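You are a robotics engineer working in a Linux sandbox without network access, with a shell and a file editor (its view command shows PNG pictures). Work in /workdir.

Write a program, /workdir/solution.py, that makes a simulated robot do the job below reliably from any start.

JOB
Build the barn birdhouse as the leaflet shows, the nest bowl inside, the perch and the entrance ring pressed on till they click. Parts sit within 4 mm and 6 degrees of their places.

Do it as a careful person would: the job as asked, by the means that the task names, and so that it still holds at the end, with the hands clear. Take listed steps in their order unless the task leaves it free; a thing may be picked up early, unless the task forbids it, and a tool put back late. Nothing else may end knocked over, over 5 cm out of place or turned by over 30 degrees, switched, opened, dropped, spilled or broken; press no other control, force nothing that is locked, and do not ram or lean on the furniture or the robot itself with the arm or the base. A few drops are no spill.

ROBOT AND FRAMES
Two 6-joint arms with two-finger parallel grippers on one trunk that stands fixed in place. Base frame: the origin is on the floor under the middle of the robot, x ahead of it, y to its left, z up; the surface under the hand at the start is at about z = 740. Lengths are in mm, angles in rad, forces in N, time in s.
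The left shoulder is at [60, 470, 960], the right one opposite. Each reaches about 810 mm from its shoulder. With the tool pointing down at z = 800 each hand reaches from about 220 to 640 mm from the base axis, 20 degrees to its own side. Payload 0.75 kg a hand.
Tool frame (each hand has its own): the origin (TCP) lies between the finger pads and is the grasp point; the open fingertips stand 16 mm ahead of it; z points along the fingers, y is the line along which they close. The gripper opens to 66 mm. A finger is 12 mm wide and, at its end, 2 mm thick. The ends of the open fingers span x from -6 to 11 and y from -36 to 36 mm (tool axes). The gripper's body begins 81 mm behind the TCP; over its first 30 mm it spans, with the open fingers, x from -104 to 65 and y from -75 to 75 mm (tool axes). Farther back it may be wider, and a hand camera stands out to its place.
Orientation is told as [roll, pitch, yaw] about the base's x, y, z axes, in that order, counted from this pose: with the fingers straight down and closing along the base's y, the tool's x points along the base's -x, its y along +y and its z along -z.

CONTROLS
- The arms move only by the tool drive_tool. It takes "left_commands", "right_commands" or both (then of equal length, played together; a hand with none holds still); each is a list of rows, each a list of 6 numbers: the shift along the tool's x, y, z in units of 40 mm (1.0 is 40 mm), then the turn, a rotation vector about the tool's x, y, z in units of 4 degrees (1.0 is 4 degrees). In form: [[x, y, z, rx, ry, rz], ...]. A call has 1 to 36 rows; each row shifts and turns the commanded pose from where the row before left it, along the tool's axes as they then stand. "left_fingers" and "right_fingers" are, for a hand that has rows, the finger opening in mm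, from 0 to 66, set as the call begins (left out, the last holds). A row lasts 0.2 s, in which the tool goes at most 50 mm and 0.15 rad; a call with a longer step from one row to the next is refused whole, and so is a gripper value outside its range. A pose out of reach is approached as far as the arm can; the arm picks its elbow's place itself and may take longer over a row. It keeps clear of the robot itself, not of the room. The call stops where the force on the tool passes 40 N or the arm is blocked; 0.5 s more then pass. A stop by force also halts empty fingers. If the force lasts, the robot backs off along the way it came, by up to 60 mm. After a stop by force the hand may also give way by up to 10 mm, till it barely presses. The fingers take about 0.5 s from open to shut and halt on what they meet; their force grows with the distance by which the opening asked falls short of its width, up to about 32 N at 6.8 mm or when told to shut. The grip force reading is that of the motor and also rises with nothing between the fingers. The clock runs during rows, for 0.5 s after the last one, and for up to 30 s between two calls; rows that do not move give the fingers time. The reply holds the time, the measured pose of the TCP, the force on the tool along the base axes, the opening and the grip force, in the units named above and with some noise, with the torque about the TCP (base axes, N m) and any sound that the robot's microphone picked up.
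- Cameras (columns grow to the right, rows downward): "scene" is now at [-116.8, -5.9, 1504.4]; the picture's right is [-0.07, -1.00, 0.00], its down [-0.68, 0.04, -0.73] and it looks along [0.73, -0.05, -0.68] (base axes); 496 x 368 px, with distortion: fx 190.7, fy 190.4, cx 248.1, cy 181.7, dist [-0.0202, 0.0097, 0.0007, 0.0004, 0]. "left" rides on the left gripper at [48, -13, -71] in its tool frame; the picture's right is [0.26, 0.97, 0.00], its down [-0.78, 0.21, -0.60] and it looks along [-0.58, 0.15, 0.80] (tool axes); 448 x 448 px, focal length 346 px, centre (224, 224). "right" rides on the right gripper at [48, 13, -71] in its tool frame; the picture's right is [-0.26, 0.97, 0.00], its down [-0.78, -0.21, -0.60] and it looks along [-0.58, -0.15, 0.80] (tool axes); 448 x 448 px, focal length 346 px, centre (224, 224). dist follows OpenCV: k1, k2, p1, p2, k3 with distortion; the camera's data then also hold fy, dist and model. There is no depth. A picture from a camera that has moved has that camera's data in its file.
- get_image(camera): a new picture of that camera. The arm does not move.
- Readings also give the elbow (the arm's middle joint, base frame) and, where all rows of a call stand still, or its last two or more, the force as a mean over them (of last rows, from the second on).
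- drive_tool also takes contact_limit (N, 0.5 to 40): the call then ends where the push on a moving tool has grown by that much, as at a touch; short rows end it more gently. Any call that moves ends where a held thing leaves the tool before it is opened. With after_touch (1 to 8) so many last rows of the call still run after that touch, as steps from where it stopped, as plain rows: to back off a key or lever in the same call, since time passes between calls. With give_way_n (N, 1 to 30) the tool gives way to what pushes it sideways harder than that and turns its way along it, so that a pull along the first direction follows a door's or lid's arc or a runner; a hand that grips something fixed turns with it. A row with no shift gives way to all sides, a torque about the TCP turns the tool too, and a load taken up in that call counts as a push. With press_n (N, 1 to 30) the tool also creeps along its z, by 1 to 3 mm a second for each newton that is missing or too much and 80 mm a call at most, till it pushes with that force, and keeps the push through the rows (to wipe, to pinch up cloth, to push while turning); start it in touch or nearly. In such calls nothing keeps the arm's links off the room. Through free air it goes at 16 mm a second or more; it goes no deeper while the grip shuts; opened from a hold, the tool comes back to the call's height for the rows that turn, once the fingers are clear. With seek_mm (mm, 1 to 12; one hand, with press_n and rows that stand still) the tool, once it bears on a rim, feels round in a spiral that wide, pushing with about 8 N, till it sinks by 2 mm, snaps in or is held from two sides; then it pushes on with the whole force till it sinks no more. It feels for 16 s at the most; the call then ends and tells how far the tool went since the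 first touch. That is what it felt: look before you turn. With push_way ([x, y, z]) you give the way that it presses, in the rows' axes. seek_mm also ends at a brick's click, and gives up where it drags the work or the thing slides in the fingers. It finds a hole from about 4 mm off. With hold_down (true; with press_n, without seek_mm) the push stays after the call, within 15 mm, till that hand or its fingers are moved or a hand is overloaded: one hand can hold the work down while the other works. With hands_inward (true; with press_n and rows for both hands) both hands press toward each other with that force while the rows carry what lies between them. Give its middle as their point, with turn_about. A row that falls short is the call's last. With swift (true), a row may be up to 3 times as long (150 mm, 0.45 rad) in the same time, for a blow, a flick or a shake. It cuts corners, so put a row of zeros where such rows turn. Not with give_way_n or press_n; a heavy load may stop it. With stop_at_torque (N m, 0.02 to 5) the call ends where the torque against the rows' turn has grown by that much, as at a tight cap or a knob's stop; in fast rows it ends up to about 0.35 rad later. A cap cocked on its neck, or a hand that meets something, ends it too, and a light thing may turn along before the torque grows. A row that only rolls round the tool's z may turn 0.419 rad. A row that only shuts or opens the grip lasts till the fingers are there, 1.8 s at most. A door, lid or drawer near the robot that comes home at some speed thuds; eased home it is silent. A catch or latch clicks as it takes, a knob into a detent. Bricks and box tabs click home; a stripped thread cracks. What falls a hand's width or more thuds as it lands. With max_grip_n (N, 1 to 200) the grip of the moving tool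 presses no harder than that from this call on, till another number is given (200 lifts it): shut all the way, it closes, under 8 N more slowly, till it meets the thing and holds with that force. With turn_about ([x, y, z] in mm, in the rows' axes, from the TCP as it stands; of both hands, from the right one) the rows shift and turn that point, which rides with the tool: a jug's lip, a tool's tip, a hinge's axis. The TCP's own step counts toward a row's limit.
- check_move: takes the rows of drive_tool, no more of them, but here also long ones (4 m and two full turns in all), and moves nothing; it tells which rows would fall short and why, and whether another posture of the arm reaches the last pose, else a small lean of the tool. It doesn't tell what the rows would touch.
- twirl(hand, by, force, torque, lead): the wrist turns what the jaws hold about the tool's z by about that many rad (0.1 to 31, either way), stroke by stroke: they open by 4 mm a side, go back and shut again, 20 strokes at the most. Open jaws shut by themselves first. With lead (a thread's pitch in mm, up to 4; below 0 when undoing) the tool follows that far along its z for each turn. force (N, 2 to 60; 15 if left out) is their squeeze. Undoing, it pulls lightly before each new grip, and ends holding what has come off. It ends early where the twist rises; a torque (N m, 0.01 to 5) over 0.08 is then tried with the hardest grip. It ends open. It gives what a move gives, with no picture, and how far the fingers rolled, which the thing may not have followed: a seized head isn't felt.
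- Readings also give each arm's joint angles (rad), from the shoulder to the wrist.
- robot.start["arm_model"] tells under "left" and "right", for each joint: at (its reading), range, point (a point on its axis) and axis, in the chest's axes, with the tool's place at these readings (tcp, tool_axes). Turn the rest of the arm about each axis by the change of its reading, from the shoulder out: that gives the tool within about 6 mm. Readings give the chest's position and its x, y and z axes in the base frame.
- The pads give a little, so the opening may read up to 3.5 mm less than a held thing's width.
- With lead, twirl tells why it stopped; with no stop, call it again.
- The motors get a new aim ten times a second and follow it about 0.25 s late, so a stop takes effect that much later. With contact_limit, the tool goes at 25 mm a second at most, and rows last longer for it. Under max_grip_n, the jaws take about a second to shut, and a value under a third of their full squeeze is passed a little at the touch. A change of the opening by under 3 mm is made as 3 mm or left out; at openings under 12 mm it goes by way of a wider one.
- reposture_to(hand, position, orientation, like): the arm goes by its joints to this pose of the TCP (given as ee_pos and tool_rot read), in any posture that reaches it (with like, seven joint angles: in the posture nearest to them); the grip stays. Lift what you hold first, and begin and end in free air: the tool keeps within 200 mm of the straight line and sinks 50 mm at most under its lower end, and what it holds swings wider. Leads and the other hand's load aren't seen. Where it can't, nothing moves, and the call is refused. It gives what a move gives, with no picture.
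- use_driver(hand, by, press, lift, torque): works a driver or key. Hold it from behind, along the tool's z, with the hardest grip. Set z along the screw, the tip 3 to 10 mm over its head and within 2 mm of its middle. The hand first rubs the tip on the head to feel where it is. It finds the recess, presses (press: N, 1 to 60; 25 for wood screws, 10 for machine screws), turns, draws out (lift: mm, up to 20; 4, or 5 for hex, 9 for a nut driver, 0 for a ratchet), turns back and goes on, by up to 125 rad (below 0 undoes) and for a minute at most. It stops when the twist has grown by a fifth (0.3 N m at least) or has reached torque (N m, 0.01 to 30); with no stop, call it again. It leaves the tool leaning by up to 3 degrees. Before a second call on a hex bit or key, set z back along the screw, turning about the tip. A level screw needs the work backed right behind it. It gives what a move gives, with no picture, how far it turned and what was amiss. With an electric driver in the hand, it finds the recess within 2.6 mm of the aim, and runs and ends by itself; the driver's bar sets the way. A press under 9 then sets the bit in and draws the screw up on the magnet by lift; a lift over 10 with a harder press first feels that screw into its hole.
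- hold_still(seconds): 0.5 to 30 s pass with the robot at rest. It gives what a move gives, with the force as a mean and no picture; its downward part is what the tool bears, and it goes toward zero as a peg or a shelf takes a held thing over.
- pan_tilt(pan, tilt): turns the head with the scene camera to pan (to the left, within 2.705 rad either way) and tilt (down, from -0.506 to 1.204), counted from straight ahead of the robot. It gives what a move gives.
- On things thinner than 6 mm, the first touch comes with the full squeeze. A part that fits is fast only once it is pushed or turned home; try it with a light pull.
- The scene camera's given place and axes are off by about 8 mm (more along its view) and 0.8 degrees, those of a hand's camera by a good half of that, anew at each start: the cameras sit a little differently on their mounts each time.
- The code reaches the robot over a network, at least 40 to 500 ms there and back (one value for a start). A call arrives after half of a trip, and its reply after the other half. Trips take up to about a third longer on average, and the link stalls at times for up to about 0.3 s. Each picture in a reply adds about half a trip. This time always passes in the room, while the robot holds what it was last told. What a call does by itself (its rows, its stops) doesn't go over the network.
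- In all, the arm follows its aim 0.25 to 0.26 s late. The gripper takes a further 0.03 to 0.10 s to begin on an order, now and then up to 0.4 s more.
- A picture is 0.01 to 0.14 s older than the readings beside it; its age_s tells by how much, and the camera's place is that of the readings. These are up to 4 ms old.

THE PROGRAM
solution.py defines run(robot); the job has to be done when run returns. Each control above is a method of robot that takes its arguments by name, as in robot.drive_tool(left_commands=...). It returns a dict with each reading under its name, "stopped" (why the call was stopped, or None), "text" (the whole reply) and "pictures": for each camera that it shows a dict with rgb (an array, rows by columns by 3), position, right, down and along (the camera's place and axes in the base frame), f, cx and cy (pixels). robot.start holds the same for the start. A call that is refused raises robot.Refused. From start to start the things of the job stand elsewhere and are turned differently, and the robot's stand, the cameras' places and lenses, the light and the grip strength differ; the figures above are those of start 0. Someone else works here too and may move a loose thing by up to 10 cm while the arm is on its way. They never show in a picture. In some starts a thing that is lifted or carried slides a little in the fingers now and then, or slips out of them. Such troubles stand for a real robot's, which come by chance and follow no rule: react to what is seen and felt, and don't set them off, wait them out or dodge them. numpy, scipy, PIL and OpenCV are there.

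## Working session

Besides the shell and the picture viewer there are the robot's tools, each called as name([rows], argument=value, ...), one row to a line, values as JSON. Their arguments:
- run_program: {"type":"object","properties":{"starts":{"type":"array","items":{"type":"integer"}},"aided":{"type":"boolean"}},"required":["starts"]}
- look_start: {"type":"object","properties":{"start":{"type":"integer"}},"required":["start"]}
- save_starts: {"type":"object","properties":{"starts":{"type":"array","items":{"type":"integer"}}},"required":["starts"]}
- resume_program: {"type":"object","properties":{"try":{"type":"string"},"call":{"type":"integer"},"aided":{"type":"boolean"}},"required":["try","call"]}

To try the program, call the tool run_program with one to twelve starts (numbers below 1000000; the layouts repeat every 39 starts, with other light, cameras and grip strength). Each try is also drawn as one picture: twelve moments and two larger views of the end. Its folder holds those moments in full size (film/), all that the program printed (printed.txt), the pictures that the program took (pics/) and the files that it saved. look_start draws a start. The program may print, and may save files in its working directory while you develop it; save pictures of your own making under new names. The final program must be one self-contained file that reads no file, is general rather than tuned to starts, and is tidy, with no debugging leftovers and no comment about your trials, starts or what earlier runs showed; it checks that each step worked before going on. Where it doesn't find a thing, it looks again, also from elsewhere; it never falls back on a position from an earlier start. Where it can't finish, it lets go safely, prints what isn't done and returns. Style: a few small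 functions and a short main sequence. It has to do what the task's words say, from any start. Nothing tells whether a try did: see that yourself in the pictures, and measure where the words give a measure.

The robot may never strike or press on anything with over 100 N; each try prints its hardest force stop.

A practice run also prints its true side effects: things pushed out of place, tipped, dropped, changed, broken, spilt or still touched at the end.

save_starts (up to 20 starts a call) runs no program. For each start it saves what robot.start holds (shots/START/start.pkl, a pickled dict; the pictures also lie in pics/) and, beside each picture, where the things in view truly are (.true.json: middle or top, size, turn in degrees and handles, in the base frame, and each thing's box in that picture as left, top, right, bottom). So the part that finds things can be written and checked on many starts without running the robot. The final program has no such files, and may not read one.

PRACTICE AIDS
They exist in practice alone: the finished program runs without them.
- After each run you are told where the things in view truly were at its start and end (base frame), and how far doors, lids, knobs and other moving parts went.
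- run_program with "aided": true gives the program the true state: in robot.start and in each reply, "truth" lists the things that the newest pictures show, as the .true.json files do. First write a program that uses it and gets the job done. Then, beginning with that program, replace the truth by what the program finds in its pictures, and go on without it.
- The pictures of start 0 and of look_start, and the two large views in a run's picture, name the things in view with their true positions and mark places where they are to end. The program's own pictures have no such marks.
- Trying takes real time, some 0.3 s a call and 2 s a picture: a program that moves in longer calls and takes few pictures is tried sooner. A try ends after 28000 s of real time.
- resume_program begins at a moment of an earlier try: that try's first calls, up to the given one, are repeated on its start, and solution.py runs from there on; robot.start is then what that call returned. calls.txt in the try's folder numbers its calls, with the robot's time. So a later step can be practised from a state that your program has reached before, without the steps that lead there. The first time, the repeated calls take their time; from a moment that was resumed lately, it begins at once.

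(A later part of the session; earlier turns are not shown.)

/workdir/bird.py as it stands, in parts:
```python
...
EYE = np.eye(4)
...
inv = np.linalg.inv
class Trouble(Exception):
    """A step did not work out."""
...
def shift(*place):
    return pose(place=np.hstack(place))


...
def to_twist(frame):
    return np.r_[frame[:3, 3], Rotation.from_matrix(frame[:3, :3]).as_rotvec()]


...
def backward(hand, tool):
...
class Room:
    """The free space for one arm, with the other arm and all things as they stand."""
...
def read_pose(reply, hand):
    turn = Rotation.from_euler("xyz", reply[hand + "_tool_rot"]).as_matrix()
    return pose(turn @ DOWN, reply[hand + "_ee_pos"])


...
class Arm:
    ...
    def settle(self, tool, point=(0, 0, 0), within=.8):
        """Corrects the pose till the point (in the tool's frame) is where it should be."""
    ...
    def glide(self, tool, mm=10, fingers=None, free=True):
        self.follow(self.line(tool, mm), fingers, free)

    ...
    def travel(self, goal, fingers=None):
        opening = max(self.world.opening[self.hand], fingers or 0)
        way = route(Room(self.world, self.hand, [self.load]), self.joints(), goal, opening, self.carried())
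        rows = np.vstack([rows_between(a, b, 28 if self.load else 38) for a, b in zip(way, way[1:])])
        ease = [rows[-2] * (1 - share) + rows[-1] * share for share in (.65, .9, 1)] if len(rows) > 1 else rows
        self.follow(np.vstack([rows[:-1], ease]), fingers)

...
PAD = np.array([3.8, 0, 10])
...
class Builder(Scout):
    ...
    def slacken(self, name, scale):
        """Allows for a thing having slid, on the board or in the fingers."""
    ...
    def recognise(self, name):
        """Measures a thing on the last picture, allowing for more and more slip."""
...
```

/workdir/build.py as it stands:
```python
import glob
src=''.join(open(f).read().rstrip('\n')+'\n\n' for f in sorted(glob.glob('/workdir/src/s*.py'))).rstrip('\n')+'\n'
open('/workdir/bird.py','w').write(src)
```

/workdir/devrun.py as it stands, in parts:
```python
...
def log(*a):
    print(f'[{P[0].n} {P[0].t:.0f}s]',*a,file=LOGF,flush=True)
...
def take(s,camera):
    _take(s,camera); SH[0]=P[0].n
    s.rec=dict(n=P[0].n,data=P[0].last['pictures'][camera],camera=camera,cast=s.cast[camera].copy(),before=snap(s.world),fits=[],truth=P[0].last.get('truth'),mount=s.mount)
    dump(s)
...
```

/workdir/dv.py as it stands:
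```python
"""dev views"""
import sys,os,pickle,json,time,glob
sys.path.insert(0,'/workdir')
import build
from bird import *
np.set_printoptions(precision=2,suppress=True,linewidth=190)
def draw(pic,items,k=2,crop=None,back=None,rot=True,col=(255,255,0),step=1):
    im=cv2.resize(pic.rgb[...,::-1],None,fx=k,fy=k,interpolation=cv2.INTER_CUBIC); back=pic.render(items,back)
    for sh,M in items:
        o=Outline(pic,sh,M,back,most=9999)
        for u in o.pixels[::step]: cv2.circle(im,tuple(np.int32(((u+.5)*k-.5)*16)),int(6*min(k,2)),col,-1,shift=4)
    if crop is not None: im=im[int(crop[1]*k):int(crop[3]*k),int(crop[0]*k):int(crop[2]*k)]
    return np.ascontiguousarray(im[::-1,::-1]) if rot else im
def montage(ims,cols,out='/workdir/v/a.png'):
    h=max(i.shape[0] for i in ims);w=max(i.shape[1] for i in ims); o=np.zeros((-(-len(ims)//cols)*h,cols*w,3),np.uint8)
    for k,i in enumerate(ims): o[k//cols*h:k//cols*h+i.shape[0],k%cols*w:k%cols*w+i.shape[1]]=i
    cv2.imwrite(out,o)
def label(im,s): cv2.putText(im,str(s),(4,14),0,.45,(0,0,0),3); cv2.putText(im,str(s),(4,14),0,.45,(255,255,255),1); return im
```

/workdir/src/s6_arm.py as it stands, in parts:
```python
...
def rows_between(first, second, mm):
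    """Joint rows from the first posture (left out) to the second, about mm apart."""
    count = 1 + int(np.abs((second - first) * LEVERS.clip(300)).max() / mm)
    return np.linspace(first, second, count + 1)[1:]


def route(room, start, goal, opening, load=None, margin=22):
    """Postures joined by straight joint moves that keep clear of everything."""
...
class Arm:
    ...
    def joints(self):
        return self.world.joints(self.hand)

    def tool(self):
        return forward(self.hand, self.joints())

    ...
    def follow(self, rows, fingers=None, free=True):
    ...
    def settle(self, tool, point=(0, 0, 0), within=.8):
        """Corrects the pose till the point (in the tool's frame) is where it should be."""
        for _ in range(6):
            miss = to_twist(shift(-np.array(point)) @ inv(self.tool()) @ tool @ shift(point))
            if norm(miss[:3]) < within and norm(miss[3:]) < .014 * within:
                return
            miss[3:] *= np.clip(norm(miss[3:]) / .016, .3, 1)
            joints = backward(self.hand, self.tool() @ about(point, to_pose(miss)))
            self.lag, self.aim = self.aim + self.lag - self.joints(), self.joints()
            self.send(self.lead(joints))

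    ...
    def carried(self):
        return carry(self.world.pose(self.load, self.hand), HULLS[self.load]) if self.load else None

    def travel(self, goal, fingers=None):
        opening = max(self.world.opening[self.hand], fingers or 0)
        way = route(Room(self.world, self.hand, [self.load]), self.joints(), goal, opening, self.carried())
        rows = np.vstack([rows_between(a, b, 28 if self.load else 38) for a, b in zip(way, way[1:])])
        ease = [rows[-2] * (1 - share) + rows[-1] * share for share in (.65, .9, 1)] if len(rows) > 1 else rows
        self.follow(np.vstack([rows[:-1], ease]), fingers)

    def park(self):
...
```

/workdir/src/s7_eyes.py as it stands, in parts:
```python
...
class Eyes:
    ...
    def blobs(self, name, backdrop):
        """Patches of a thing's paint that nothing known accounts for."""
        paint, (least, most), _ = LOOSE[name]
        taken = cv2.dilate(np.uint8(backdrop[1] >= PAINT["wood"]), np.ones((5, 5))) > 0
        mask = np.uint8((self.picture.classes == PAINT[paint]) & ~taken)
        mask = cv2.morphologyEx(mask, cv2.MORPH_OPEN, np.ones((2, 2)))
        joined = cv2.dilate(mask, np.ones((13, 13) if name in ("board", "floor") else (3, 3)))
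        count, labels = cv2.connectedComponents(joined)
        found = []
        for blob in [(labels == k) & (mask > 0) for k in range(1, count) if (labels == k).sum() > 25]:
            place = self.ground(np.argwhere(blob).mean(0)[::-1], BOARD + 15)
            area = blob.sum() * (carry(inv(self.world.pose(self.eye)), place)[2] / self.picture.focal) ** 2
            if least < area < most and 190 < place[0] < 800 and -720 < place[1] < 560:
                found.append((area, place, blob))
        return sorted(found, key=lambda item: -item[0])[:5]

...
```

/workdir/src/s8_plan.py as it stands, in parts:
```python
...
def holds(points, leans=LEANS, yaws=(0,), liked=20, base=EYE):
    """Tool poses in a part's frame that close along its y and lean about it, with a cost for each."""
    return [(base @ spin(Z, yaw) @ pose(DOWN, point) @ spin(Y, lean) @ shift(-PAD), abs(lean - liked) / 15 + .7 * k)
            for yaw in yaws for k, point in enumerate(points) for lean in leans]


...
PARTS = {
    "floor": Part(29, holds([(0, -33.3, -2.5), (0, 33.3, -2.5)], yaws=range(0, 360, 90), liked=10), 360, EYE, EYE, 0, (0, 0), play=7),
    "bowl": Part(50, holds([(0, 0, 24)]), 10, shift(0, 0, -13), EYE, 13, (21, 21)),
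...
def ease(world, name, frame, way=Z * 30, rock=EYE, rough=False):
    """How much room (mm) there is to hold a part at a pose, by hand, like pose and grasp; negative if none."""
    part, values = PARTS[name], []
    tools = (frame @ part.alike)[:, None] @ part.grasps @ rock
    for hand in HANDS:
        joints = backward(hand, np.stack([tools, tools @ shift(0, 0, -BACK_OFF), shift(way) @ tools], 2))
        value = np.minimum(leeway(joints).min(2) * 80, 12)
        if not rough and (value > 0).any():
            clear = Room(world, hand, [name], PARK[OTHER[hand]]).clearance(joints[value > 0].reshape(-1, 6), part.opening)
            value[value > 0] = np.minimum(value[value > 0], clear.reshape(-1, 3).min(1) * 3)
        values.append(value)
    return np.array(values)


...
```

```bash
cd /workdir && cat src/s9_scout.py src/sa_build.py; cat solution.py devrun.py lk.py
```

```text
# ---------------------------------------------------------------- finding the parts

SMALL = ("beam", "bowl", "hat", "ring", "cupola", "perch")
SWEEPS = [(-70, 0), (-60, 290), (-60, -290), (110, -70), (-80, 150), (-80, -150), (90, 330), (-150, 380), (-150, -380),
          (60, -380), (170, 250)]


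class Scout:
    """Moves the hand cameras about to calibrate the arms and to find things."""

    def __init__(self, robot):
        self.robot, self.world = robot, World()
        self.arms = {hand: Arm(robot, self.world, hand) for hand in HANDS}
        self.eyes = Eyes(robot, self.world)

    def post(self, hand, point, distance, wish, unlike=(), ignore=()):
        """Turns a hand's camera on a point. False where the arm can't get a view."""
        for joints in itertools.islice(vantages(self.world, hand, point, distance, wish, unlike, ignore), 3):
            with contextlib.suppress(Trouble):
                self.arms[hand].travel(joints, OPEN)
                return True
        return False

    def watch(self, hand, *view, **options):
        if self.post(hand, *view, **options):
            self.eyes.take(hand)
            return True
        return False

    def nearer(self, point):
        """The hand on a point's side; the other arm is parked."""
        hand = "left" if point[1] > 0 else "right"
        self.arms[OTHER[hand]].park()
        return hand

    def overview(self):
        """Finds the board and the floor with the head's camera."""
        for arm in self.arms.values():
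            arm.park()
        for pan, tilt in ((0, .9), (-.25, .8), (.25, 1)):
            self.robot.pan_tilt(pan=pan, tilt=tilt)
            self.eyes.take("scene")
            if self.eyes.spot("board") and self.eyes.spot("floor"):
                for name, frame in RACKED.items():
                    self.world.put(name, "board", frame, spread(.8, 1))
                return
        raise Trouble("the board or the floor is not in sight")

    def calibrate(self, hand):
        """Views the floor from unlike postures, which tells the arm's errors."""
        used = []
        self.arms[OTHER[hand]].park()
        for distance in (300, 250, 280, 230, 250):
            if self.watch(hand, self.world.pose("floor")[:3, 3], distance, -Z * .4, used):
                used.append(self.world.joints(hand))
                if self.eyes.measure("floor") or self.eyes.spot("floor"):
                    self.eyes.measure_all(RACKED)

    def sweep(self, names):
        """Looks over the board, place by place, till these things are found."""
        for x, y in SWEEPS:
            missing = [name for name in names if name not in self.world.parent]
            point = carry(self.world.pose("board"), (x, y, 15))
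            if missing and self.watch(self.nearer(point), point, 290, -Z, ignore=SHAPES):
                self.eyes.measure_all(self.world.known())
                for name in missing:
                    self.eyes.spot(name)

    def survey(self):
        self.overview()
        for hand in HANDS:
            self.calibrate(hand)
        self.sweep(SMALL)

# ---------------------------------------------------------------- handling the parts

def at_pads(mm, degrees):
    """Covariance of a pose about the finger pads, in the tool's frame."""
    move = adjoint(shift(PAD))
    return move @ spread(np.array(mm), np.array(degrees)) @ move.T


class Builder(Scout):
    """Picks, carries and fits the parts."""

    def slacken(self, name, scale):
        """Allows for a thing having slid, on the board or in the fingers."""
        world, holder = self.world, self.world.parent[name]
        if holder in HANDS:
            move = adjoint(world.pose(holder, name))
            world.loosen(name, move @ at_pads((1, .2, 1), (1, 2, .5)) @ move.T * scale ** 2)
        else:
            move = adjoint(pose(world.pose(name)[:3, :3].T))
            world.loosen(name, move @ spread(np.array([1, 1, .1]), np.array([.1, .1, .8])) @ move.T * scale ** 2)

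    def recognise(self, name):
        """Measures a thing on the last picture, allowing for more and more slip."""
        before = self.world.cover.copy()
        for scale in (0, 2.5, 6):
            self.slacken(name, scale)
            if self.eyes.measure(name):
                return True
        self.world.cover = before
        return False

    def pick(self, name, move):
        world, hand, arm, part = self.world, move.hand, self.arms[move.hand], PARTS[name]

        def tool(back):
            return world.pose(name) @ move.pick @ shift(0, 0, -back)
        self.arms[OTHER[hand]].park()
        arm.travel(backward(hand, tool(BACK_OFF)), part.opening)
        for back in (20, 0):
            self.eyes.take(hand)
            self.slacken(name, .7)
            if not self.recognise(name):
                raise Trouble(f"the {name} is not where it was")
            arm.glide(tool(back), 7)
        arm.settle(tool(0), PAD, 1)
        width = arm.grip(0)
        log('gripped', name, width, to_twist(inv(tool(0)) @ arm.tool()) * [1, 1, 1, 57, 57, 57])
        if abs(width - part.width + 1) > 5:
            arm.grip(part.opening)
            arm.glide(tool(BACK_OFF))
            raise Trouble(f"the fingers missed the {name}")
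        move_in = adjoint(move.grasp)
        world.put(name, hand, inv(move.grasp), move_in @ at_pads((2, 1.5, 2), (4, 4, 2)) @ move_in.T)
        arm.load = name
        arm.glide(shift(0, 0, 32) @ arm.tool(), 5, free=False)
        self.eyes.take(hand)
        if not self.recognise(name):
            raise Trouble(f"the {name} is not in the fingers")
        log('in hand', name, world.opening[hand], to_twist(shift(-PAD) @ world.pose(name, hand) @ move.grasp @ shift(PAD)) * [1, 1, 1, 57, 57, 57])

    def let_go(self, hand, name):
        arm = self.arms[hand]
        arm.relax()
        arm.grip(PARTS[name].opening)
        arm.load = None
        arm.glide(arm.tool() @ shift(0, 0, -BACK_OFF), 7)

    def set_down(self, hand, name, frame):
        world, arm = self.world, self.arms[hand]

        def tool(height):
            return shift(0, 0, height) @ frame @ inv(world.pose(name, hand))
        arm.travel(backward(hand, tool(32)))
        self.eyes.take(hand)
        self.slacken(name, 1)
        if not self.recognise(name):
            raise Trouble(f"the {name} is not in the fingers")
        arm.glide(tool(6), 7)
        arm.settle(tool(6), PAD, 1.5)
        arm.glide(tool(-5), 2, free=False)
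        log('set down', to_twist(inv(frame) @ world.pose(name)) * [1, 1, 1, 57, 57, 57])
        reached = world.pose(name)
        yaw = to_twist(reached @ inv(frame))[5]
        self.let_go(hand, name)
        self.eyes.rest(name, shift(reached[:2, 3], frame[2, 3]) @ spin(Z, np.degrees(yaw)) @ pose(frame[:3, :3]), 2.5, 2.5)
        self.eyes.take(hand)
        if not self.recognise(name):
            raise Trouble(f"the {name} did not stay where it was put")

    def shift_aside(self, name):
        move, frame = relay(self.world, name, self.site)
        log('relay', name, move.hand, move.ease, frame[:3, 3])
        self.pick(name, move)
        self.set_down(move.hand, name, frame)

    def prepare(self):
        """Clears a site that both arms reach and puts the floor on it, the path toward the right arm."""
        world = self.world
        board = world.pose("board")
        self.site = shift(carry(board, (-98, 12 - board[1, 3], 0))[:2], BOARD + 26)
        plot = inv([self.site @ shift(0, -10, 0)]), np.array([[80, 90, 100]])
        for name in SMALL:
            near = distances(carry(world.pose(name), HULLS[name]), plot, False).min()
            if near < 12 or near < 60 and mounting(foreseen(world, name, self.site), name, world.pose(name), self.site).ease < 2:
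                self.shift_aside(name)
        move = self.plan("floor")
        self.pick("floor", move)
        self.set_down(move.hand, "floor", self.site)

    def plan(self, name):
        for _ in range(4):
            move = mounting(self.world, name, self.world.pose(name), self.site if name == "floor" else self.world.pose("floor"))
            log('plan', name, move.hand, move.ease, 'lean', np.degrees(np.arctan2(move.grasp[2, 0], -move.grasp[2, 2])).round(), 'rock', gap(move.grasp, move.pick)[1].round())
            if move.ease > 1:
                return move
            self.shift_aside(name)
        raise Trouble(f"the {name} is out of reach")


class Fitting:
    """Brings a held part to its place. Motions are told in the mouth's frame, from where the part begins to enter."""

    def __init__(self, builder, name, move):
        self.builder, self.world, self.name, self.part = builder, builder.world, name, PARTS[name]
        self.hand, self.arm, self.place = move.hand, builder.arms[move.hand], self.part.place @ move.turn
        self.tip = inv(self.place) @ self.part.mouth @ shift(0, 0, -self.part.depth)
        self.observer = None

    def mouth(self):
        return self.world.pose("floor") @ self.part.mouth

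    def tool(self, motion):
        return self.mouth() @ motion @ inv(self.world.pose(self.name, self.hand) @ self.tip)

    def point(self):
        return (self.world.pose(self.name, self.hand) @ self.tip)[:3, 3]

    def reached(self):
        return to_twist(inv(self.mouth()) @ self.world.pose(self.name) @ self.tip)

    def report(self, tag):
        move = adjoint(inv(self.tip))
        sd = np.sqrt(np.diag(move @ self.world.doubt(self.name, "floor") @ move.T))
        log(tag, self.reached() * [1, 1, 1, 57, 57, 57], 'sd', sd * [1, 1, 1, 57, 57, 57])

    def sight(self):
        """Measures the part and the house with both hands' cameras."""
        builder, seen = self.builder, False
        builder.slacken(self.name, 1)
        builder.slacken("floor", .5)
        built = [name for name in self.world.known() if self.world.parent[name] == "floor"]
        for hand in filter(None, (self.observer, self.hand)):
            builder.eyes.take(hand)
            builder.recognise("floor")
            builder.eyes.measure_all(built)
            seen |= builder.recognise(self.name)
            self.report('sight ' + hand)
        if not seen:
            raise Trouble(f"the {self.name} is not in the fingers")

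    def approach(self):
        aside = np.array([0, np.sign(self.part.mouth[1, 3]) * ("gable" in self.name)])
        self.arm.travel(backward(self.hand, self.tool(shift(aside * 14, 22))))
        other, point = OTHER[self.hand], carry(self.mouth(), (0, 0, 14))
        wish = unit(unit((point - SHOULDER[other]) * [1, 1, 0]) - Z * .5) * .6
        if self.builder.post(other, point, 200, wish, ignore=[self.name]):
            self.observer = other
        for offset in (shift(aside * 3, 7), shift(aside, 3)):
            self.sight()
            self.arm.glide(self.tool(offset), 4)
            self.arm.settle(self.tool(offset), self.point(), .8)
            self.report('at')

    def push(self, motions, forces):
        self.arm.press([self.tool(motion) for motion in motions], np.array(forces, float) @ self.mouth()[:3, :3].T, self.point())
        self.report('push')

    def insert(self):
        depth = self.part.depth
        self.arm.settle(self.tool(shift(0, 0, 1.5)), self.point(), .35)
        self.report('settled')
        self.push([shift(0, 0, z) for z in (.7, 0, -.7, -1.5, -2, -2)], [(0, 0, -f) for f in (0, 0, .3, .6, 1, 1)])
        for sweep in ((1, 0), (-1, 0), (0, 1), (0, -1), (1, 1), (-1, -1), (1, -1), (-1, 1)):
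            if self.reached()[2] < -1.8:
                break
            self.push([shift(np.multiply(sweep, k), -2) for k in (.4, .8, 1.2, 1.2)], [(*np.multiply(sweep, k), -1) for k in (.2, .4, .6, .6)])
        else:
            raise Trouble(f"the {self.name} does not go in")
        zs = np.linspace(-3, -depth, 6)
        self.push([shift(0, 0, z) for z in [*zs, -depth, -depth, -depth]], [(0, 0, -f) for f in [1] * 6 + [2, 3, 3]])

    def finish(self):
        self.sight()
        self.builder.let_go(self.hand, self.name)
        self.world.put(self.name, "floor", self.place, spread(1, 1))
        self.builder.slacken("floor", 1)
        for hand in filter(None, (self.observer, self.hand)):
            self.builder.eyes.take(hand)
            self.builder.recognise("floor")
            self.builder.recognise(self.name)
        self.report('final')
import sys; sys.path.insert(0,'/workdir')
from devrun import *
def run(robot):
    r=begin(robot); b=Builder(r)
    try:
        b.survey(); checkpoint(b,'surveyed')
        for n in b.world.known(): log(n,b.world.pose(n)[:3,3])
        b.prepare(); checkpoint(b,'prepared')
        for name in list(PARTS)[1:6]:
            move=b.plan(name); b.pick(name,move); b.f=f=Fitting(b,name,move); f.approach(); checkpoint(b,'at '+name)
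            f.insert(); f.finish(); checkpoint(b,'done '+name)
    except Exception: log(traceback.format_exc())
    checkpoint(b)
"""dev wrapper: logging, overlays, checkpoints"""
import sys,os,pickle,time,copy,traceback
sys.path.insert(0,'/workdir')
import bird
from bird import *
np.set_printoptions(precision=2,suppress=True,linewidth=190)
class Proxy:
    def __init__(s,robot,n=0): s._r=robot; s.n=n; s.start=robot.start; s.Refused=robot.Refused; s.t=0; s.last=None
    def __getattr__(s,k):
        f=getattr(s._r,k)
        def call(**kw):
            s.n+=1; r=f(**kw); s.t=r.get('time',s.t); s.last=r
            if r.get('stopped') or r.get('heard') or 'out of reach' in r.get('text',''): log('  !!',k,r.get('stopped'),r.get('heard'),r['text'][:260].replace('\n',' | '))
            return r
        return call
P=[None]; SH=[0]
def log(*a):
    print(f'[{P[0].n} {P[0].t:.0f}s]',*a,file=LOGF,flush=True)
bird.log=log
def snap(world):
    w=copy.copy(world); w.state=world.state.copy(); w.cover=world.cover.astype(np.float64).copy()
    for k in ('parent','base','read','opening'): setattr(w,k,dict(getattr(world,k)))
    return w
_take=Eyes.take
def take(s,camera):
    _take(s,camera); SH[0]=P[0].n
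    s.rec=dict(n=P[0].n,data=P[0].last['pictures'][camera],camera=camera,cast=s.cast[camera].copy(),before=snap(s.world),fits=[],truth=P[0].last.get('truth'),mount=s.mount)
    dump(s)
def dump(s):
    s.rec['after']=snap(s.world); pickle.dump(s.rec,open(f'look_{s.rec["n"]:04d}.pkl','wb'))
Eyes.take=take
_measure=Eyes.measure
def measure(s,name,*a,**k):
    s.last=None; p0=s.world.pose(name,s.eye) if name in s.world.parent else None
    ok=_measure(s,name,*a,**k); f=s.last
    if f is not None:
        g=gap(p0,f.frame)
        log(f'    {s.eye[0]} {name}: {"ok" if ok else "NO"} q{f.quality:.2f} n{f.count} s{f.surprise:.1f} d{g[0]:.1f}/{g[1]:.1f}')
        s.rec['fits'].append((name,f.frame,ok,f.quality)); dump(s)
    return ok
Eyes.measure=measure
_spot=Eyes.spot
def spot(s,name,*a,**k):
    t=time.time(); ok=_spot(s,name,*a,**k)
    if ok:
        F=s.world.pose(name); log(f'    {s.eye[0]} spot {name}: {F[:3,3].round(0)} yaw {np.degrees(np.arctan2(F[1,0],F[0,0])):.0f} ({time.time()-t:.1f}s)')
        s.rec['fits'].append((name,s.world.pose(name,s.eye),ok,0)); dump(s)
    return ok
Eyes.spot=spot
def checkpoint(b,tag=''):
    r=b.robot; b.robot=b.eyes.robot=None
    for a in b.arms.values(): a.robot=None
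    pickle.dump(b,open(f'ck_{r.n:04d}.pkl','wb')); attach(b,r); log('== checkpoint',tag)
def attach(b,r):
    b.robot=b.eyes.robot=r
    for a in b.arms.values(): a.robot=r
def begin(robot,n=0):
    global LOGF
    LOGF=open('log.txt','w'); P[0]=Proxy(robot,n); return P[0]
def resume(robot,folder,n):
    r=begin(robot,n); b=pickle.load(open(f'/workdir/runs/{folder}/ck_{n:04d}.pkl','rb')); attach(b,r); return b
"""lk.py run n[@name or @x0,y0,x1,y1] ... : overlays"""
from dv import *
def load(run,n):
    f=glob.glob(f'/workdir/runs/{run}/look_{int(n):04d}.pkl')[0]; r=pickle.load(open(f,'rb'))
    e=Eyes.__new__(Eyes); e.picture=Picture(r['data'],r['cast']); e.eye=r['camera']+' eye'; e.world=r['after']; e.cast={r['camera']:r['cast']}; r['eyes']=e
    return r
def show(r,k=1,name=None,crop=None,plain=False,which='after',size=440):
    e=r['eyes']; e.world=w=r[which]; pic=e.picture
    if name:
        M=[f[1] for f in r['fits'] if f[0]==name]; M=M[-1] if M else w.pose(name,e.eye)
        u=pic.project(carry(M,HULLS[name])).clip(0,448); c=(u.min(0)+u.max(0))/2; h=min(224,max((u.max(0)-u.min(0)).max()/2+10,20)); c=c.clip(h,448-h); crop=(*(c-h),*(c+h))
    if crop is not None: k=size/max(crop[2]-crop[0],crop[3]-crop[1])
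    im=cv2.resize(pic.rgb[...,::-1],None,fx=k,fy=k,interpolation=cv2.INTER_CUBIC)
    fits={f[0]:f for f in r['fits']}
    for n in [] if plain else w.known():
        if n=='board': continue
        M=fits[n][1] if n in fits else w.pose(n,e.eye); col=(255,255,0) if n in fits and fits[n][2] else (255,0,255) if n in fits else (255,128,0)
        for u in Outline(pic,SHAPES[n],M,e.backdrop(n),most=9999).pixels: cv2.circle(im,tuple(np.int32(((u+.5)*k-.5)*16)),int(5*min(k,2.5)),col,-1,shift=4)
    if crop is not None: im=im[int(crop[1]*k):int(crop[3]*k),int(crop[0]*k):int(crop[2]*k)]
    return label(np.ascontiguousarray(im if r['camera']=='scene' else im[::-1,::-1]),f"{r['n']} {r['camera']}")
if __name__=='__main__':
    run=sys.argv[1]; ims=[]; cols=3
    for a in sys.argv[2:]:
        if '_start' in a: run=a; continue
        if a.startswith('c='): cols=int(a[2:]); continue
        plain=a.endswith('!'); a=a.rstrip('!'); n,_,c=a.partition('@'); r=load(run,n)
        ims.append(show(r,plain=plain,name=c.replace('_',' ') if c and ',' not in c else None,crop=[float(v) for v in c.split(',')] if ',' in c else None))
    montage(ims,min(cols,len(ims)))
```

View /workdir/start0/pics/000_scene.png

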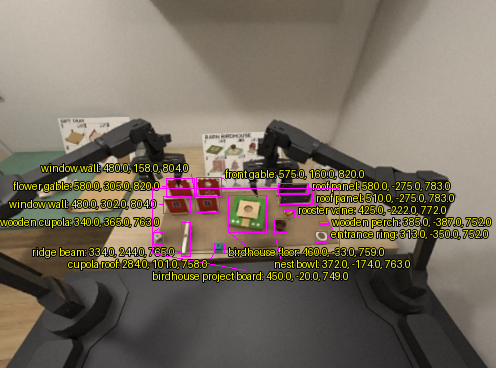

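```bash
cd /workdir && cat runs/011_start2/log.txt | grep -v "^\[.*\]     [lr] \(far\|near\|flower\|front\|first\|second\|vane\)" | tail -50; cat runs/011_start2/calls.txt | tail -14 | cut -c1-250
```

```text
[19 62s]     r floor: ok q0.72 n340 s3.1 d14.7/7.7
[23 80s]     r floor: ok q0.74 n323 s1.4 d4.4/0.8
[25 85s]     r floor: ok q0.69 n352 s1.2 d0.6/0.2
[28 96s]     r floor: ok q0.75 n297 s2.9 d1.5/0.4
[30 102s]     r floor: ok q0.74 n323 s1.1 d0.3/0.1
[32 104s]     r floor: ok q0.68 n356 s2.0 d0.3/0.1
[32 104s]     r spot bowl: [ 412. -158.  746.] yaw 4 (0.1s)
[35 115s]     l spot beam: [473. 170. 749.] yaw 24 (2.3s)
[35 115s]     l spot hat: [344. 299. 742.] yaw 0 (0.3s)
[35 115s]     l spot cupola: [362. 362. 744.] yaw 73 (0.3s)
[38 129s]     r spot ring: [ 496. -309.  752.] yaw 0 (0.2s)
[38 129s]     r spot perch: [ 367. -332.  752.] yaw 162 (0.6s)
[38 129s] == checkpoint surveyed
[38 129s] floor [478.88 -26.13 771.62]
[38 129s] bowl [ 412.43 -158.4   745.9 ]
[38 129s] far wall [534.35 296.25 757.08]
[38 129s] near wall [531.88 151.51 757.76]
[38 129s] flower gable [635.41 297.09 758.11]
[38 129s] front gable [631.88 151.82 756.84]
[38 129s] perch [ 366.65 -331.96  752.15]
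[38 129s] ring [ 495.81 -309.04  752.18]
[38 129s] beam [473.   169.63 749.33]
[38 129s] first panel [ 556.17 -283.    782.87]
[38 129s] second panel [ 625.11 -282.91  783.17]
[38 129s] cupola [362.5  361.55 743.25]
[38 129s] hat [344.5  298.71 741.97]
[38 129s] vane [ 471.41 -226.68  759.26]
[38 129s] board [499.47 -25.48 745.86]
[38 129s] plan floor right 12.0 lean 20.0 rock 0.0
[41 142s]     r floor: ok q0.64 n350 s1.3 d0.6/0.3
[43 144s]     r floor: ok q0.59 n287 s0.7 d0.3/0.1
[49 150s]   !! drive_tool stopped in row 1 (right hand): the force on the tool passed its limit at 43 N (the readings are from after the stop); the commanded pose is now the measured one None time: 149.9 | left_ee_pos: [247.8, 419.4, 1061.5] | left_tool_rot: [-0.047, -0.169, -0.223] | left_ft_force: [-0.1, 0.0, -1.9] | left_moment: [-0.06, -0.1, -0.01] | left_gripper_width: 66.0 | left_gripper_force: 0.1 | left_joint angles: [0.213, -0.665, 0.0, 2.15, 0.049, 1.4
[49 150s] Traceback (most recent call last):
  File "solution.py", line 8, in run
    b.prepare(); checkpoint(b,'prepared')
    ~~~~~~~~~^^
  File "/workdir/bird.py", line 1418, in prepare
    self.pick("floor", move)
    ~~~~~~~~~^^^^^^^^^^^^^^^
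  File "/workdir/bird.py", line 1356, in pick
    arm.settle(tool(0), PAD, 1)
    ~~~~~~~~~~^^^^^^^^^^^^^^^^^
  File "/workdir/bird.py", line 853, in settle
    self.send(self.lead(joints))
    ~~~~~~~~~^^^^^^^^^^^^^^^^^^^
  File "/workdir/bird.py", line 820, in send
    raise Trouble(f"the {self.hand} arm was stopped")
bird.Trouble: the right arm was stopped

[49 150s] == checkpoint 
36 123.5 s drive_tool
37 128.6 s drive_tool
38 128.6 s get_image
39 138.2 s drive_tool
40 142.4 s drive_tool
41 142.4 s get_image
42 144.1 s drive_tool
43 144.2 s get_image
44 145.7 s drive_tool
45 146.6 s drive_tool
46 147.3 s drive_tool
47 148.1 s drive_tool
48 148.8 s drive_tool
49 149.9 s drive_tool
```

```bash
cd /workdir && cat runs/011_start10/log.txt | grep -v "^\[.*\]     [lr] \(far\|near\|flower\|front\|first\|second\|vane\)" | tail -60; cat runs/011_start10/calls.txt | tail -8 | cut -c1-250; ls runs/011_start10; cat tr.py plan39.py
```

```text
[30 108s]     r floor: ok q0.72 n324 s3.1 d0.8/0.1
[32 110s]     r floor: ok q0.67 n343 s1.7 d0.3/0.1
[32 110s]     r spot cupola: [445. 171. 746.] yaw -1 (0.2s)
[35 122s]     l cupola: NO q0.17 n146 s2.5 d1.5/0.4
[35 122s]     l spot beam: [437. 255. 750.] yaw 1 (2.6s)
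[35 122s]     l spot hat: [336. 353. 747.] yaw 71 (0.4s)
[38 136s]     r spot ring: [ 333. -260.  754.] yaw 0 (0.1s)
[38 136s]     r spot perch: [ 512. -313.  752.] yaw 134 (0.7s)
[40 140s]     r floor: ok q0.58 n335 s2.4 d0.4/0.0
[40 140s]     r perch: ok q0.43 n21 s1.8 d0.8/0.1
[43 151s]     l beam: ok q0.39 n357 s1.2 d0.7/0.1
[43 151s]     l cupola: NO q0.18 n137 s1.6 d0.5/0.5
[43 151s]     l hat: ok q0.58 n155 s1.6 d0.4/0.1
[46 163s]     r perch: ok q0.51 n51 s1.5 d0.2/0.3
[46 163s]     r ring: ok q0.71 n220 s0.6 d0.2/0.1
[46 163s]     r spot bowl: [ 392. -177.  747.] yaw -1 (0.2s)
[46 163s] == checkpoint surveyed
[46 163s] floor [480.07 -17.1  771.79]
[46 163s] bowl [ 391.73 -177.46  746.86]
[46 163s] far wall [527.46 306.24 759.14]
[46 163s] near wall [529.38 163.51 758.64]
[46 163s] flower gable [630.49 309.79 757.47]
[46 163s] front gable [629.84 166.1  758.34]
[46 163s] perch [ 512.63 -312.95  752.58]
[46 163s] ring [ 333.66 -259.71  753.8 ]
[46 163s] beam [437.37 254.69 749.07]
[46 163s] first panel [ 562.24 -271.17  783.46]
[46 163s] second panel [ 632.69 -270.36  782.6 ]
[46 163s] cupola [445.36 171.05 746.  ]
[46 163s] hat [336.22 352.92 747.24]
[46 163s] vane [ 477.39 -217.22  758.74]
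[46 163s] board [500.83 -15.   746.08]
[46 163s] plan floor left 12.0 lean 20.0 rock 0.0
[49 174s]     l floor: ok q0.59 n301 s0.9 d0.4/0.0
[51 176s]     l floor: ok q0.53 n259 s0.5 d0.2/0.1
[59 184s] gripped floor 27.0 [ 0.39  2.51  0.48 -0.39  0.12  0.47]
[61 186s]     l floor: ok q0.46 n316 s2.0 d3.3/2.0
[61 186s] in hand floor 27.0 [-1.34 -2.73 -0.52  1.07  1.69 -0.05]
[62 194s]   !! drive_tool stopped in row 36 (left hand): the force on the tool passed its limit at 40 N (the readings are from after the stop); the commanded pose is now the measured one None time: 194.3 | left_ee_pos: [394.7, -13.8, 798.6] | left_tool_rot: [0.171, 0.03, -1.691] | left_ft_force: [-3.1, 3.4, -2.2] | left_moment: [-0.01, -0.17, -0.02] | left_gripper_width: 27.0 | left_gripper_force: 32.1 | left_joint angles: [1.018, 0.981, 0.0, 0.867, -0.164, 1.21
[62 194s] Traceback (most recent call last):
  File "solution.py", line 8, in run
    b.prepare(); checkpoint(b,'prepared')
    ~~~~~~~~~^^
  File "/workdir/bird.py", line 1419, in prepare
    self.set_down(move.hand, "floor", self.site)
    ~~~~~~~~~~~~~^^^^^^^^^^^^^^^^^^^^^^^^^^^^^^^
  File "/workdir/bird.py", line 1384, in set_down
    arm.travel(backward(hand, tool(32)))
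    ~~~~~~~~~~^^^^^^^^^^^^^^^^^^^^^^^^^^
  File "/workdir/bird.py", line 874, in travel
    self.follow(np.vstack([rows[:-1], ease]), fingers)
    ~~~~~~~~~~~^^^^^^^^^^^^^^^^^^^^^^^^^^^^^^^^^^^^^^^
  File "/workdir/bird.py", line 837, in follow
    self.send(commands + commands[-1:] * (len(rows) > 2), fingers)
    ~~~~~~~~~^^^^^^^^^^^^^^^^^^^^^^^^^^^^^^^^^^^^^^^^^^^^^^^^^^^^^
  File "/workdir/bird.py", line 820, in send
    raise Trouble(f"the {self.hand} arm was stopped")
bird.Trouble: the left arm was stopped

[62 194s] == checkpoint 
55 179.9 s drive_tool
56 180.7 s drive_tool
57 181.4 s drive_tool
58 182.2 s drive_tool
59 183.7 s drive_tool
60 185.9 s drive_tool
61 185.9 s get_image
62 194.3 s drive_tool
calls.txt
ck_0046.pkl
ck_0062.pkl
film
film.png
log.txt
look_0004.pkl
look_0006.pkl
look_0009.pkl
look_0011.pkl
look_0014.pkl
look_0017.pkl
look_0020.pkl
look_0023.pkl
look_0025.pkl
look_0028.pkl
look_0030.pkl
look_0032.pkl
look_0035.pkl
look_0038.pkl
look_0040.pkl
look_0043.pkl
look_0046.pkl
look_0049.pkl
look_0051.pkl
look_0061.pkl
pics
printed.txt
solution.py
"""truth layouts as frames"""
from dv import *
ab={'birdhouse floor':'floor','nest bowl':'bowl','ridge beam':'beam','wooden cupola':'cupola','cupola roof':'hat','entrance ring':'ring','wooden perch':'perch','birdhouse project board':'board'}
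def frames(things):
    out={}
    for x in things:
        n=ab.get(x['name']); c=np.array(x['centre']); R=spin(Z,x['yaw'])
        if n=='board': out[n]=shift(c[:2],746)@spin(Z,x['yaw']+90)
        elif n=='floor': out[n]=shift(c)@R@shift(0,10,13)
        elif n=='perch': out[n]=shift(c[:2],752.5)@R@spin(X,90)
        elif n=='beam': out[n]=shift(c)@R@(spin(Y,90) if x['tilt']>45 else EYE)@shift(0,0,-15.5)
        elif n: out[n]=shift(c)@R@shift(0,0,{'bowl':-17,'cupola':-17.5,'hat':-11.75,'ring':0}[n])
    return out
def layout(s):
    d={}
    for c in ('scene','left','right'): d.update(frames(json.load(open(f'/workdir/shots/{s%39}/pics/000_{c}.true.json'))['things']))
    for n,f in RACKED.items(): d[n]=d['board']@f
    return d
def world_of(d):
    w=World()
    for h in HANDS: w.read[h]=PARK[h]; w.opening[h]=66
    for n,f in d.items(): w.put(n,None,f,spread(1,1))
    return w
from tr import *
def desc(m):
    G=m.grasp; return f"{m.ease:.0f}{m.hand[0]}"
def st(F): return f"({F[0,3]:.0f},{F[1,3]:.0f},{np.degrees(np.arctan2(F[1,0],F[0,0])):.0f})"
for s in map(int,sys.argv[1:]):
  t0=time.time(); d=layout(s); w=world_of(d); b=d['board']; site=shift(b[0,3]-98,12,772); o=[]
  try:
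    for n in SMALL:
        if n not in d: continue
        fut=foreseen(w,n,site); near=distances(carry(d[n],HULLS[n]),(inv(np.array([site@shift(0,-10,0)])),np.array([[80,90,100.]])),False).min()
        if near<12 or near<60 and mounting(fut,n,d[n],site).ease<2:
            m,F=relay(w,n,site); w.put(n,None,F,0); o.append(f"[{n} {near:.0f} {desc(m)} {st(F)}]")
    for n in PARTS:
        if n not in d: w.put(n,None,site@PARTS[n].place,0); continue
        for k in range(4):
            m=mounting(w,n,w.pose(n),site)
            if m.ease>1: break
            if n in RACKED or n=='beam' and abs(w.pose(n)[2,2])<.5: break
            m,F=relay(w,n,site); w.put(n,None,F,0); o.append(f"[{n} {desc(m)} {st(F)}]")
        if m.ease<8: o.append(f"{n[:5]} {desc(m)}"+('!!!' if m.ease<=1 else ''))
        w.put(n,None,site@PARTS[n].place,0)
  except Trouble as e: o.append('!!!'+str(e))
  print(s,' '.join(o),f'{time.time()-t0:.0f}s',flush=True)
```

```bash
cd /workdir && python - <<'EOF'
import re
def sub(f,a,b,n=1):
    s=open(f).read(); assert s.count(a)>=1,(f,a); open(f,'w').write(s.replace(a,b) if n==0 else s.replace(a,b,n))
f='src/s6_arm.py'
sub(f,'''        for _ in range(6):
            miss = to_twist(shift(-np.array(point)) @ inv(self.tool()) @ tool @ shift(point))
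            if norm(miss[:3]) < within and norm(miss[3:]) < .014 * within:
                return
''','''        total = np.zeros(3)
        for _ in range(6):
            miss = to_twist(shift(-np.array(point)) @ inv(self.tool()) @ tool @ shift(point))
            total += miss[:3]
            log('      settle', miss * [1, 1, 1, 57, 57, 57])
            if norm(miss[:3]) < within and norm(miss[3:]) < .014 * within or norm(total) > 2 * norm(miss[:3]) + 6:
                return
''')
sub(f,'''        opening = max(self.world.opening[self.hand], fingers or 0)
        way = route(Room(self.world, self.hand, [self.load]), self.joints(), goal, opening, self.carried())
        rows = np.vstack([rows_between(a, b, 28 if self.load else 38) for a, b in zip(way, way[1:])])
        ease = [rows[-2] * (1 - share) + rows[-1] * share for share in (.65, .9, 1)] if len(rows) > 1 else rows
        self.follow(np.vstack([rows[:-1], ease]), fingers)
''','''        """Goes round everything to a posture; after a stop by force it goes on more slowly."""
        opening = max(self.world.opening[self.hand], fingers or 0)
        for pace in np.array([1, .5, .3]) * {None: 38, "floor": 20}.get(self.load, 28):
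            way = route(Room(self.world, self.hand, [self.load]), self.joints(), goal, opening, self.carried())
            rows = np.vstack([rows_between(a, b, pace * min(a[2], b[2], 1)) for a, b in zip(way, way[1:])])
            braking = [rows[-2] * (1 - share) + rows[-1] * share for share in (.65, .9, 1)] if len(rows) > 1 else rows
            with contextlib.suppress(Trouble):
                return self.follow(np.vstack([rows[:-1], braking]), fingers)
        raise Trouble(f"the {self.hand} arm is held up")
''')
f='src/s8_plan.py'
sub(f,'''        values.append(value)
''','''        awkward = (joints[:, :, 0, [3, 5]] ** 2).sum(-1) / 30 + np.maximum(1.1 - joints[..., 2].min(2), 0)
        values.append(value / (1 + awkward))
''')
sub(f,"holds([(0, -33.3, -2.5), (0, 33.3, -2.5)], yaws=range(0, 360, 90), liked=10), 360, EYE, EYE, 0, (0, 0), play=7)","holds([(0, -35.5, -2), (0, 35.5, -2)], yaws=range(0, 360, 90), liked=10), 360, EYE, EYE, 0, (0, 0), play=6)")
f='src/s7_eyes.py'
sub(f,'''            if least < area < most and 190''','''            cut = name not in ("board", "floor") and (blob[[1, -2]].any() or blob[:, [1, -2]].any())
            if least < area < most and not cut and 190''')
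EOF
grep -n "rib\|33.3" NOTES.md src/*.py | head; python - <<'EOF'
# rib between seat (r 22.6) and slot inner face (49.65): centre
print((22.6+49.65)/2, 49.65-22.6)
import numpy as np
print(np.sqrt(22.6**2-7**2))
EOF
```

```text
36.125 27.049999999999997
21.488601629701268
```

```bash
cd /workdir && cat > ed.py <<'EOF'
def sub(f,a,b,n=1):
    f=f if '.' in f else __import__('glob').glob(f'/workdir/src/{f}*.py')[0]
    s=open(f).read(); assert s.count(a)>=1,(f,a); assert n==0 or s.count(a)==1,(f,'many',a); open(f,'w').write(s.replace(a,b))
EOF
python - <<'EOF'
from ed import sub
sub('s8',"holds([(0, -35.5, -2), (0, 35.5, -2)], yaws=range(0, 360, 90), liked=10), 360, EYE, EYE, 0, (0, 0), play=6)","holds([(0, -33.3, -2), (0, 33.3, -2)], yaws=range(0, 360, 90), liked=10), 360, EYE, EYE, 0, (0, 0), play=7)")
sub('sa','''        for back in (20, 0):
            self.eyes.take(hand)
            self.slacken(name, .7)
            if not self.recognise(name):
                raise Trouble(f"the {name} is not where it was")
            arm.glide(tool(back), 7)
        arm.settle(tool(0), PAD, 1)
''','''        for back in (20, 12 if name == "floor" else 0):
            self.eyes.take(hand)
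            self.slacken(name, .7)
            if not self.recognise(name):
                raise Trouble(f"the {name} is not where it was")
            arm.glide(tool(back), 7)
        arm.settle(tool(back), PAD, .8)
        if back:
            arm.glide(tool(0), 4)
            log('      entered', to_twist(inv(tool(0)) @ arm.tool()) * [1, 1, 1, 57, 57, 57])
            arm.settle(tool(0), PAD, 1.8)
''')
sub('sa','''        arm.glide(shift(0, 0, 32) @ arm.tool(), 5, free=False)''','''        arm.glide(shift(0, 0, 45 if name == "floor" else 32) @ arm.tool(), 5, free=False)''')
sub('sa','''        arm.travel(backward(hand, tool(32)))''','''        arm.travel(backward(hand, tool(45 if name == "floor" else 32)))''')
sub('devrun.py','''            return r
        return call''','''            if k!='get_image':
                h='left' if 'left_commands' in kw or kw.get('hand')=='left' else 'right'
                print(s.n,f'{s.t:.1f}',k,h,len(kw.get(h+'_commands',[])),np.round(r[h+'_ee_pos'],1),'F',np.round(r[h+'_ft_force'],0),'w',r[h+'_gripper_width'],'q',np.round(backward(h,read_pose(r,h)),3).tolist(),file=CALLF,flush=True)
            return r
        return call''')
sub('devrun.py','''    global LOGF
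    LOGF=open('log.txt','w');''','''    global LOGF,CALLF
    CALLF=open('moves.txt','w'); LOGF=open('log.txt','w');''')
EOF
python build.py && cat > lg.sh <<'EOF'
#!/bin/bash
# lg.sh run from to : log without rack measurements
awk -v a=${2:-0} -v b=${3:-99999} '{ if (match($0,/^\[[0-9]+/)) n=substr($0,2,RLENGTH-1)+0; if (n>=a && n<=b) print }' /workdir/runs/$1/log.txt | cut -c1-${W:-200} | grep -v "${X:-zzzz}" | sed -e 's/  */ /g'
EOF
chmod +x lg.sh; python plan39.py 2 10 0 5
```

```text
2 flowe 7l front 6l secon 5r 4s
10 flowe 7l front 6l secon 5r 2s
0 [hat -11 12l (310,130,180)] 3s
5 [bowl 3 11r (402,-151,51)] [hat -30 11r (363,-201,-119)] [floor 5l (439,25,-149)] floor 8l flowe 8l front 7l [perch 10r (525,-324,61)] secon 4r 11s
```

run_program(starts=[2,10])

```text
start 2: the program ran to its end; ended at 522 s after 291 calls; force stops 0; side effects: none; picture: runs/012_start2/film.png
truly, at the start (base frame, mm): birdhouse floor middle [470.0, -20.0, 759.0], turned -90.0 degrees; nest bowl middle [415.0, -152.0, 763.0], turned -37.0 degrees; front gable middle [625.0, 160.0, 820.0], turned -90.0 degrees; flower gable middle [630.0, 305.0, 820.0], turned -90.0 degrees; window wall middle [530.0, 302.0, 804.0], turned -90.0 degrees; roof panel middle [630.0, -275.0, 783.0], turned -158.0 degrees; window wall middle [530.0, 158.0, 804.0], turned -90.0 degrees; roof panel middle [560.0, -275.0, 783.0], turned -158.0 degrees; ridge beam middle [471.0, 175.0, 765.0], turned 25.0 degrees; wooden cupola middle [359.0, 364.0, 763.0], turned -17.0 degrees; cupola roof middle [340.0, 301.0, 758.0], turned -179.0 degrees; rooster vane middle [475.0, -221.0, 772.0], turned -90.0 degrees; entrance ring middle [500.0, -302.0, 752.0], turned -158.0 degrees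; wooden perch middle [371.0, -326.0, 752.0], turned 73.0 degrees; birdhouse project board middle [500.0, -20.0, 749.0], turned -90.0 degrees
truly, at the end (base frame, mm): birdhouse floor middle [405.0, 7.0, 759.0], turned 1.0 degrees; nest bowl middle [405.0, 18.0, 775.0], turned 107.0 degrees; front gable middle [406.0, -41.0, 833.0], turned 1.0 degrees; flower gable middle [404.0, 71.0, 833.0], turned 1.0 degrees; window wall middle [459.0, 19.0, 817.0], turned -89.0 degrees; roof panel middle [630.0, -275.0, 783.0], turned -1.0 degrees; window wall middle [351.0, 17.0, 817.0], turned -89.0 degrees; roof panel middle [560.0, -275.0, 783.0], turned -1.0 degrees; ridge beam middle [471.0, 175.0, 765.0], turned 25.0 degrees; wooden cupola middle [359.0, 364.0, 763.0], turned -17.0 degrees; cupola roof middle [340.0, 301.0, 758.0], turned -179.0 degrees; rooster vane middle [475.0, -221.0, 772.0], turned -90.0 degrees; wooden perch middle [371.0, -326.0, 753.0], turned 73.0 degrees; birdhouse project board middle [500.0, -20.0, 749.0], turned -90.0 degrees; birdhouse leaflet middle [801.0, -47.0, 873.0], turned -85.0 degrees

start 10: the program ran to its end; ended at 206 s after 64 calls; force stops 0; side effects: none; picture: runs/012_start10/film.png
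truly, at the start (base frame, mm): birdhouse floor middle [470.0, -20.0, 759.0], turned -90.0 degrees; nest bowl middle [390.0, -180.0, 763.0], turned -90.0 degrees; front gable middle [625.0, 160.0, 820.0], turned -90.0 degrees; flower gable middle [630.0, 305.0, 820.0], turned -90.0 degrees; window wall middle [530.0, 302.0, 804.0], turned -90.0 degrees; roof panel middle [630.0, -275.0, 783.0], turned -156.0 degrees; window wall middle [530.0, 158.0, 804.0], turned -90.0 degrees; roof panel middle [560.0, -275.0, 783.0], turned -156.0 degrees; ridge beam middle [440.0, 230.0, 765.0], turned 0.0 degrees; wooden cupola middle [493.0, 348.0, 763.0], turned 42.0 degrees; cupola roof middle [340.0, 351.0, 758.0], turned 70.0 degrees; rooster vane middle [475.0, -221.0, 772.0], turned -90.0 degrees; entrance ring middle [331.0, -261.0, 752.0], turned -116.0 degrees; wooden perch middle [510.0, -316.0, 752.0], turned -136.0 degrees; birdhouse project board middle [500.0, -20.0, 749.0], turned -90.0 degrees
truly, at the end (base frame, mm): birdhouse floor middle [471.0, -23.0, 759.0], turned -90.0 degrees; nest bowl middle [390.0, -180.0, 763.0], turned -90.0 degrees; front gable middle [625.0, 160.0, 820.0], turned -90.0 degrees; flower gable middle [630.0, 305.0, 820.0], turned -90.0 degrees; window wall middle [530.0, 302.0, 804.0], turned -90.0 degrees; roof panel middle [630.0, -275.0, 783.0], turned -158.0 degrees; window wall middle [530.0, 158.0, 804.0], turned -90.0 degrees; roof panel middle [560.0, -275.0, 783.0], turned -158.0 degrees; ridge beam middle [440.0, 230.0, 765.0], turned 0.0 degrees; wooden cupola middle [493.0, 348.0, 763.0], turned 42.0 degrees; cupola roof middle [340.0, 351.0, 758.0], turned 70.0 degrees; entrance ring middle [331.0, -261.0,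 752.0], turned -116.0 degrees; birdhouse project board middle [500.0, -20.0, 749.0], turned -90.0 degrees; birdhouse leaflet middle [826.0, -31.0, 873.0], turned -82.0 degrees
```

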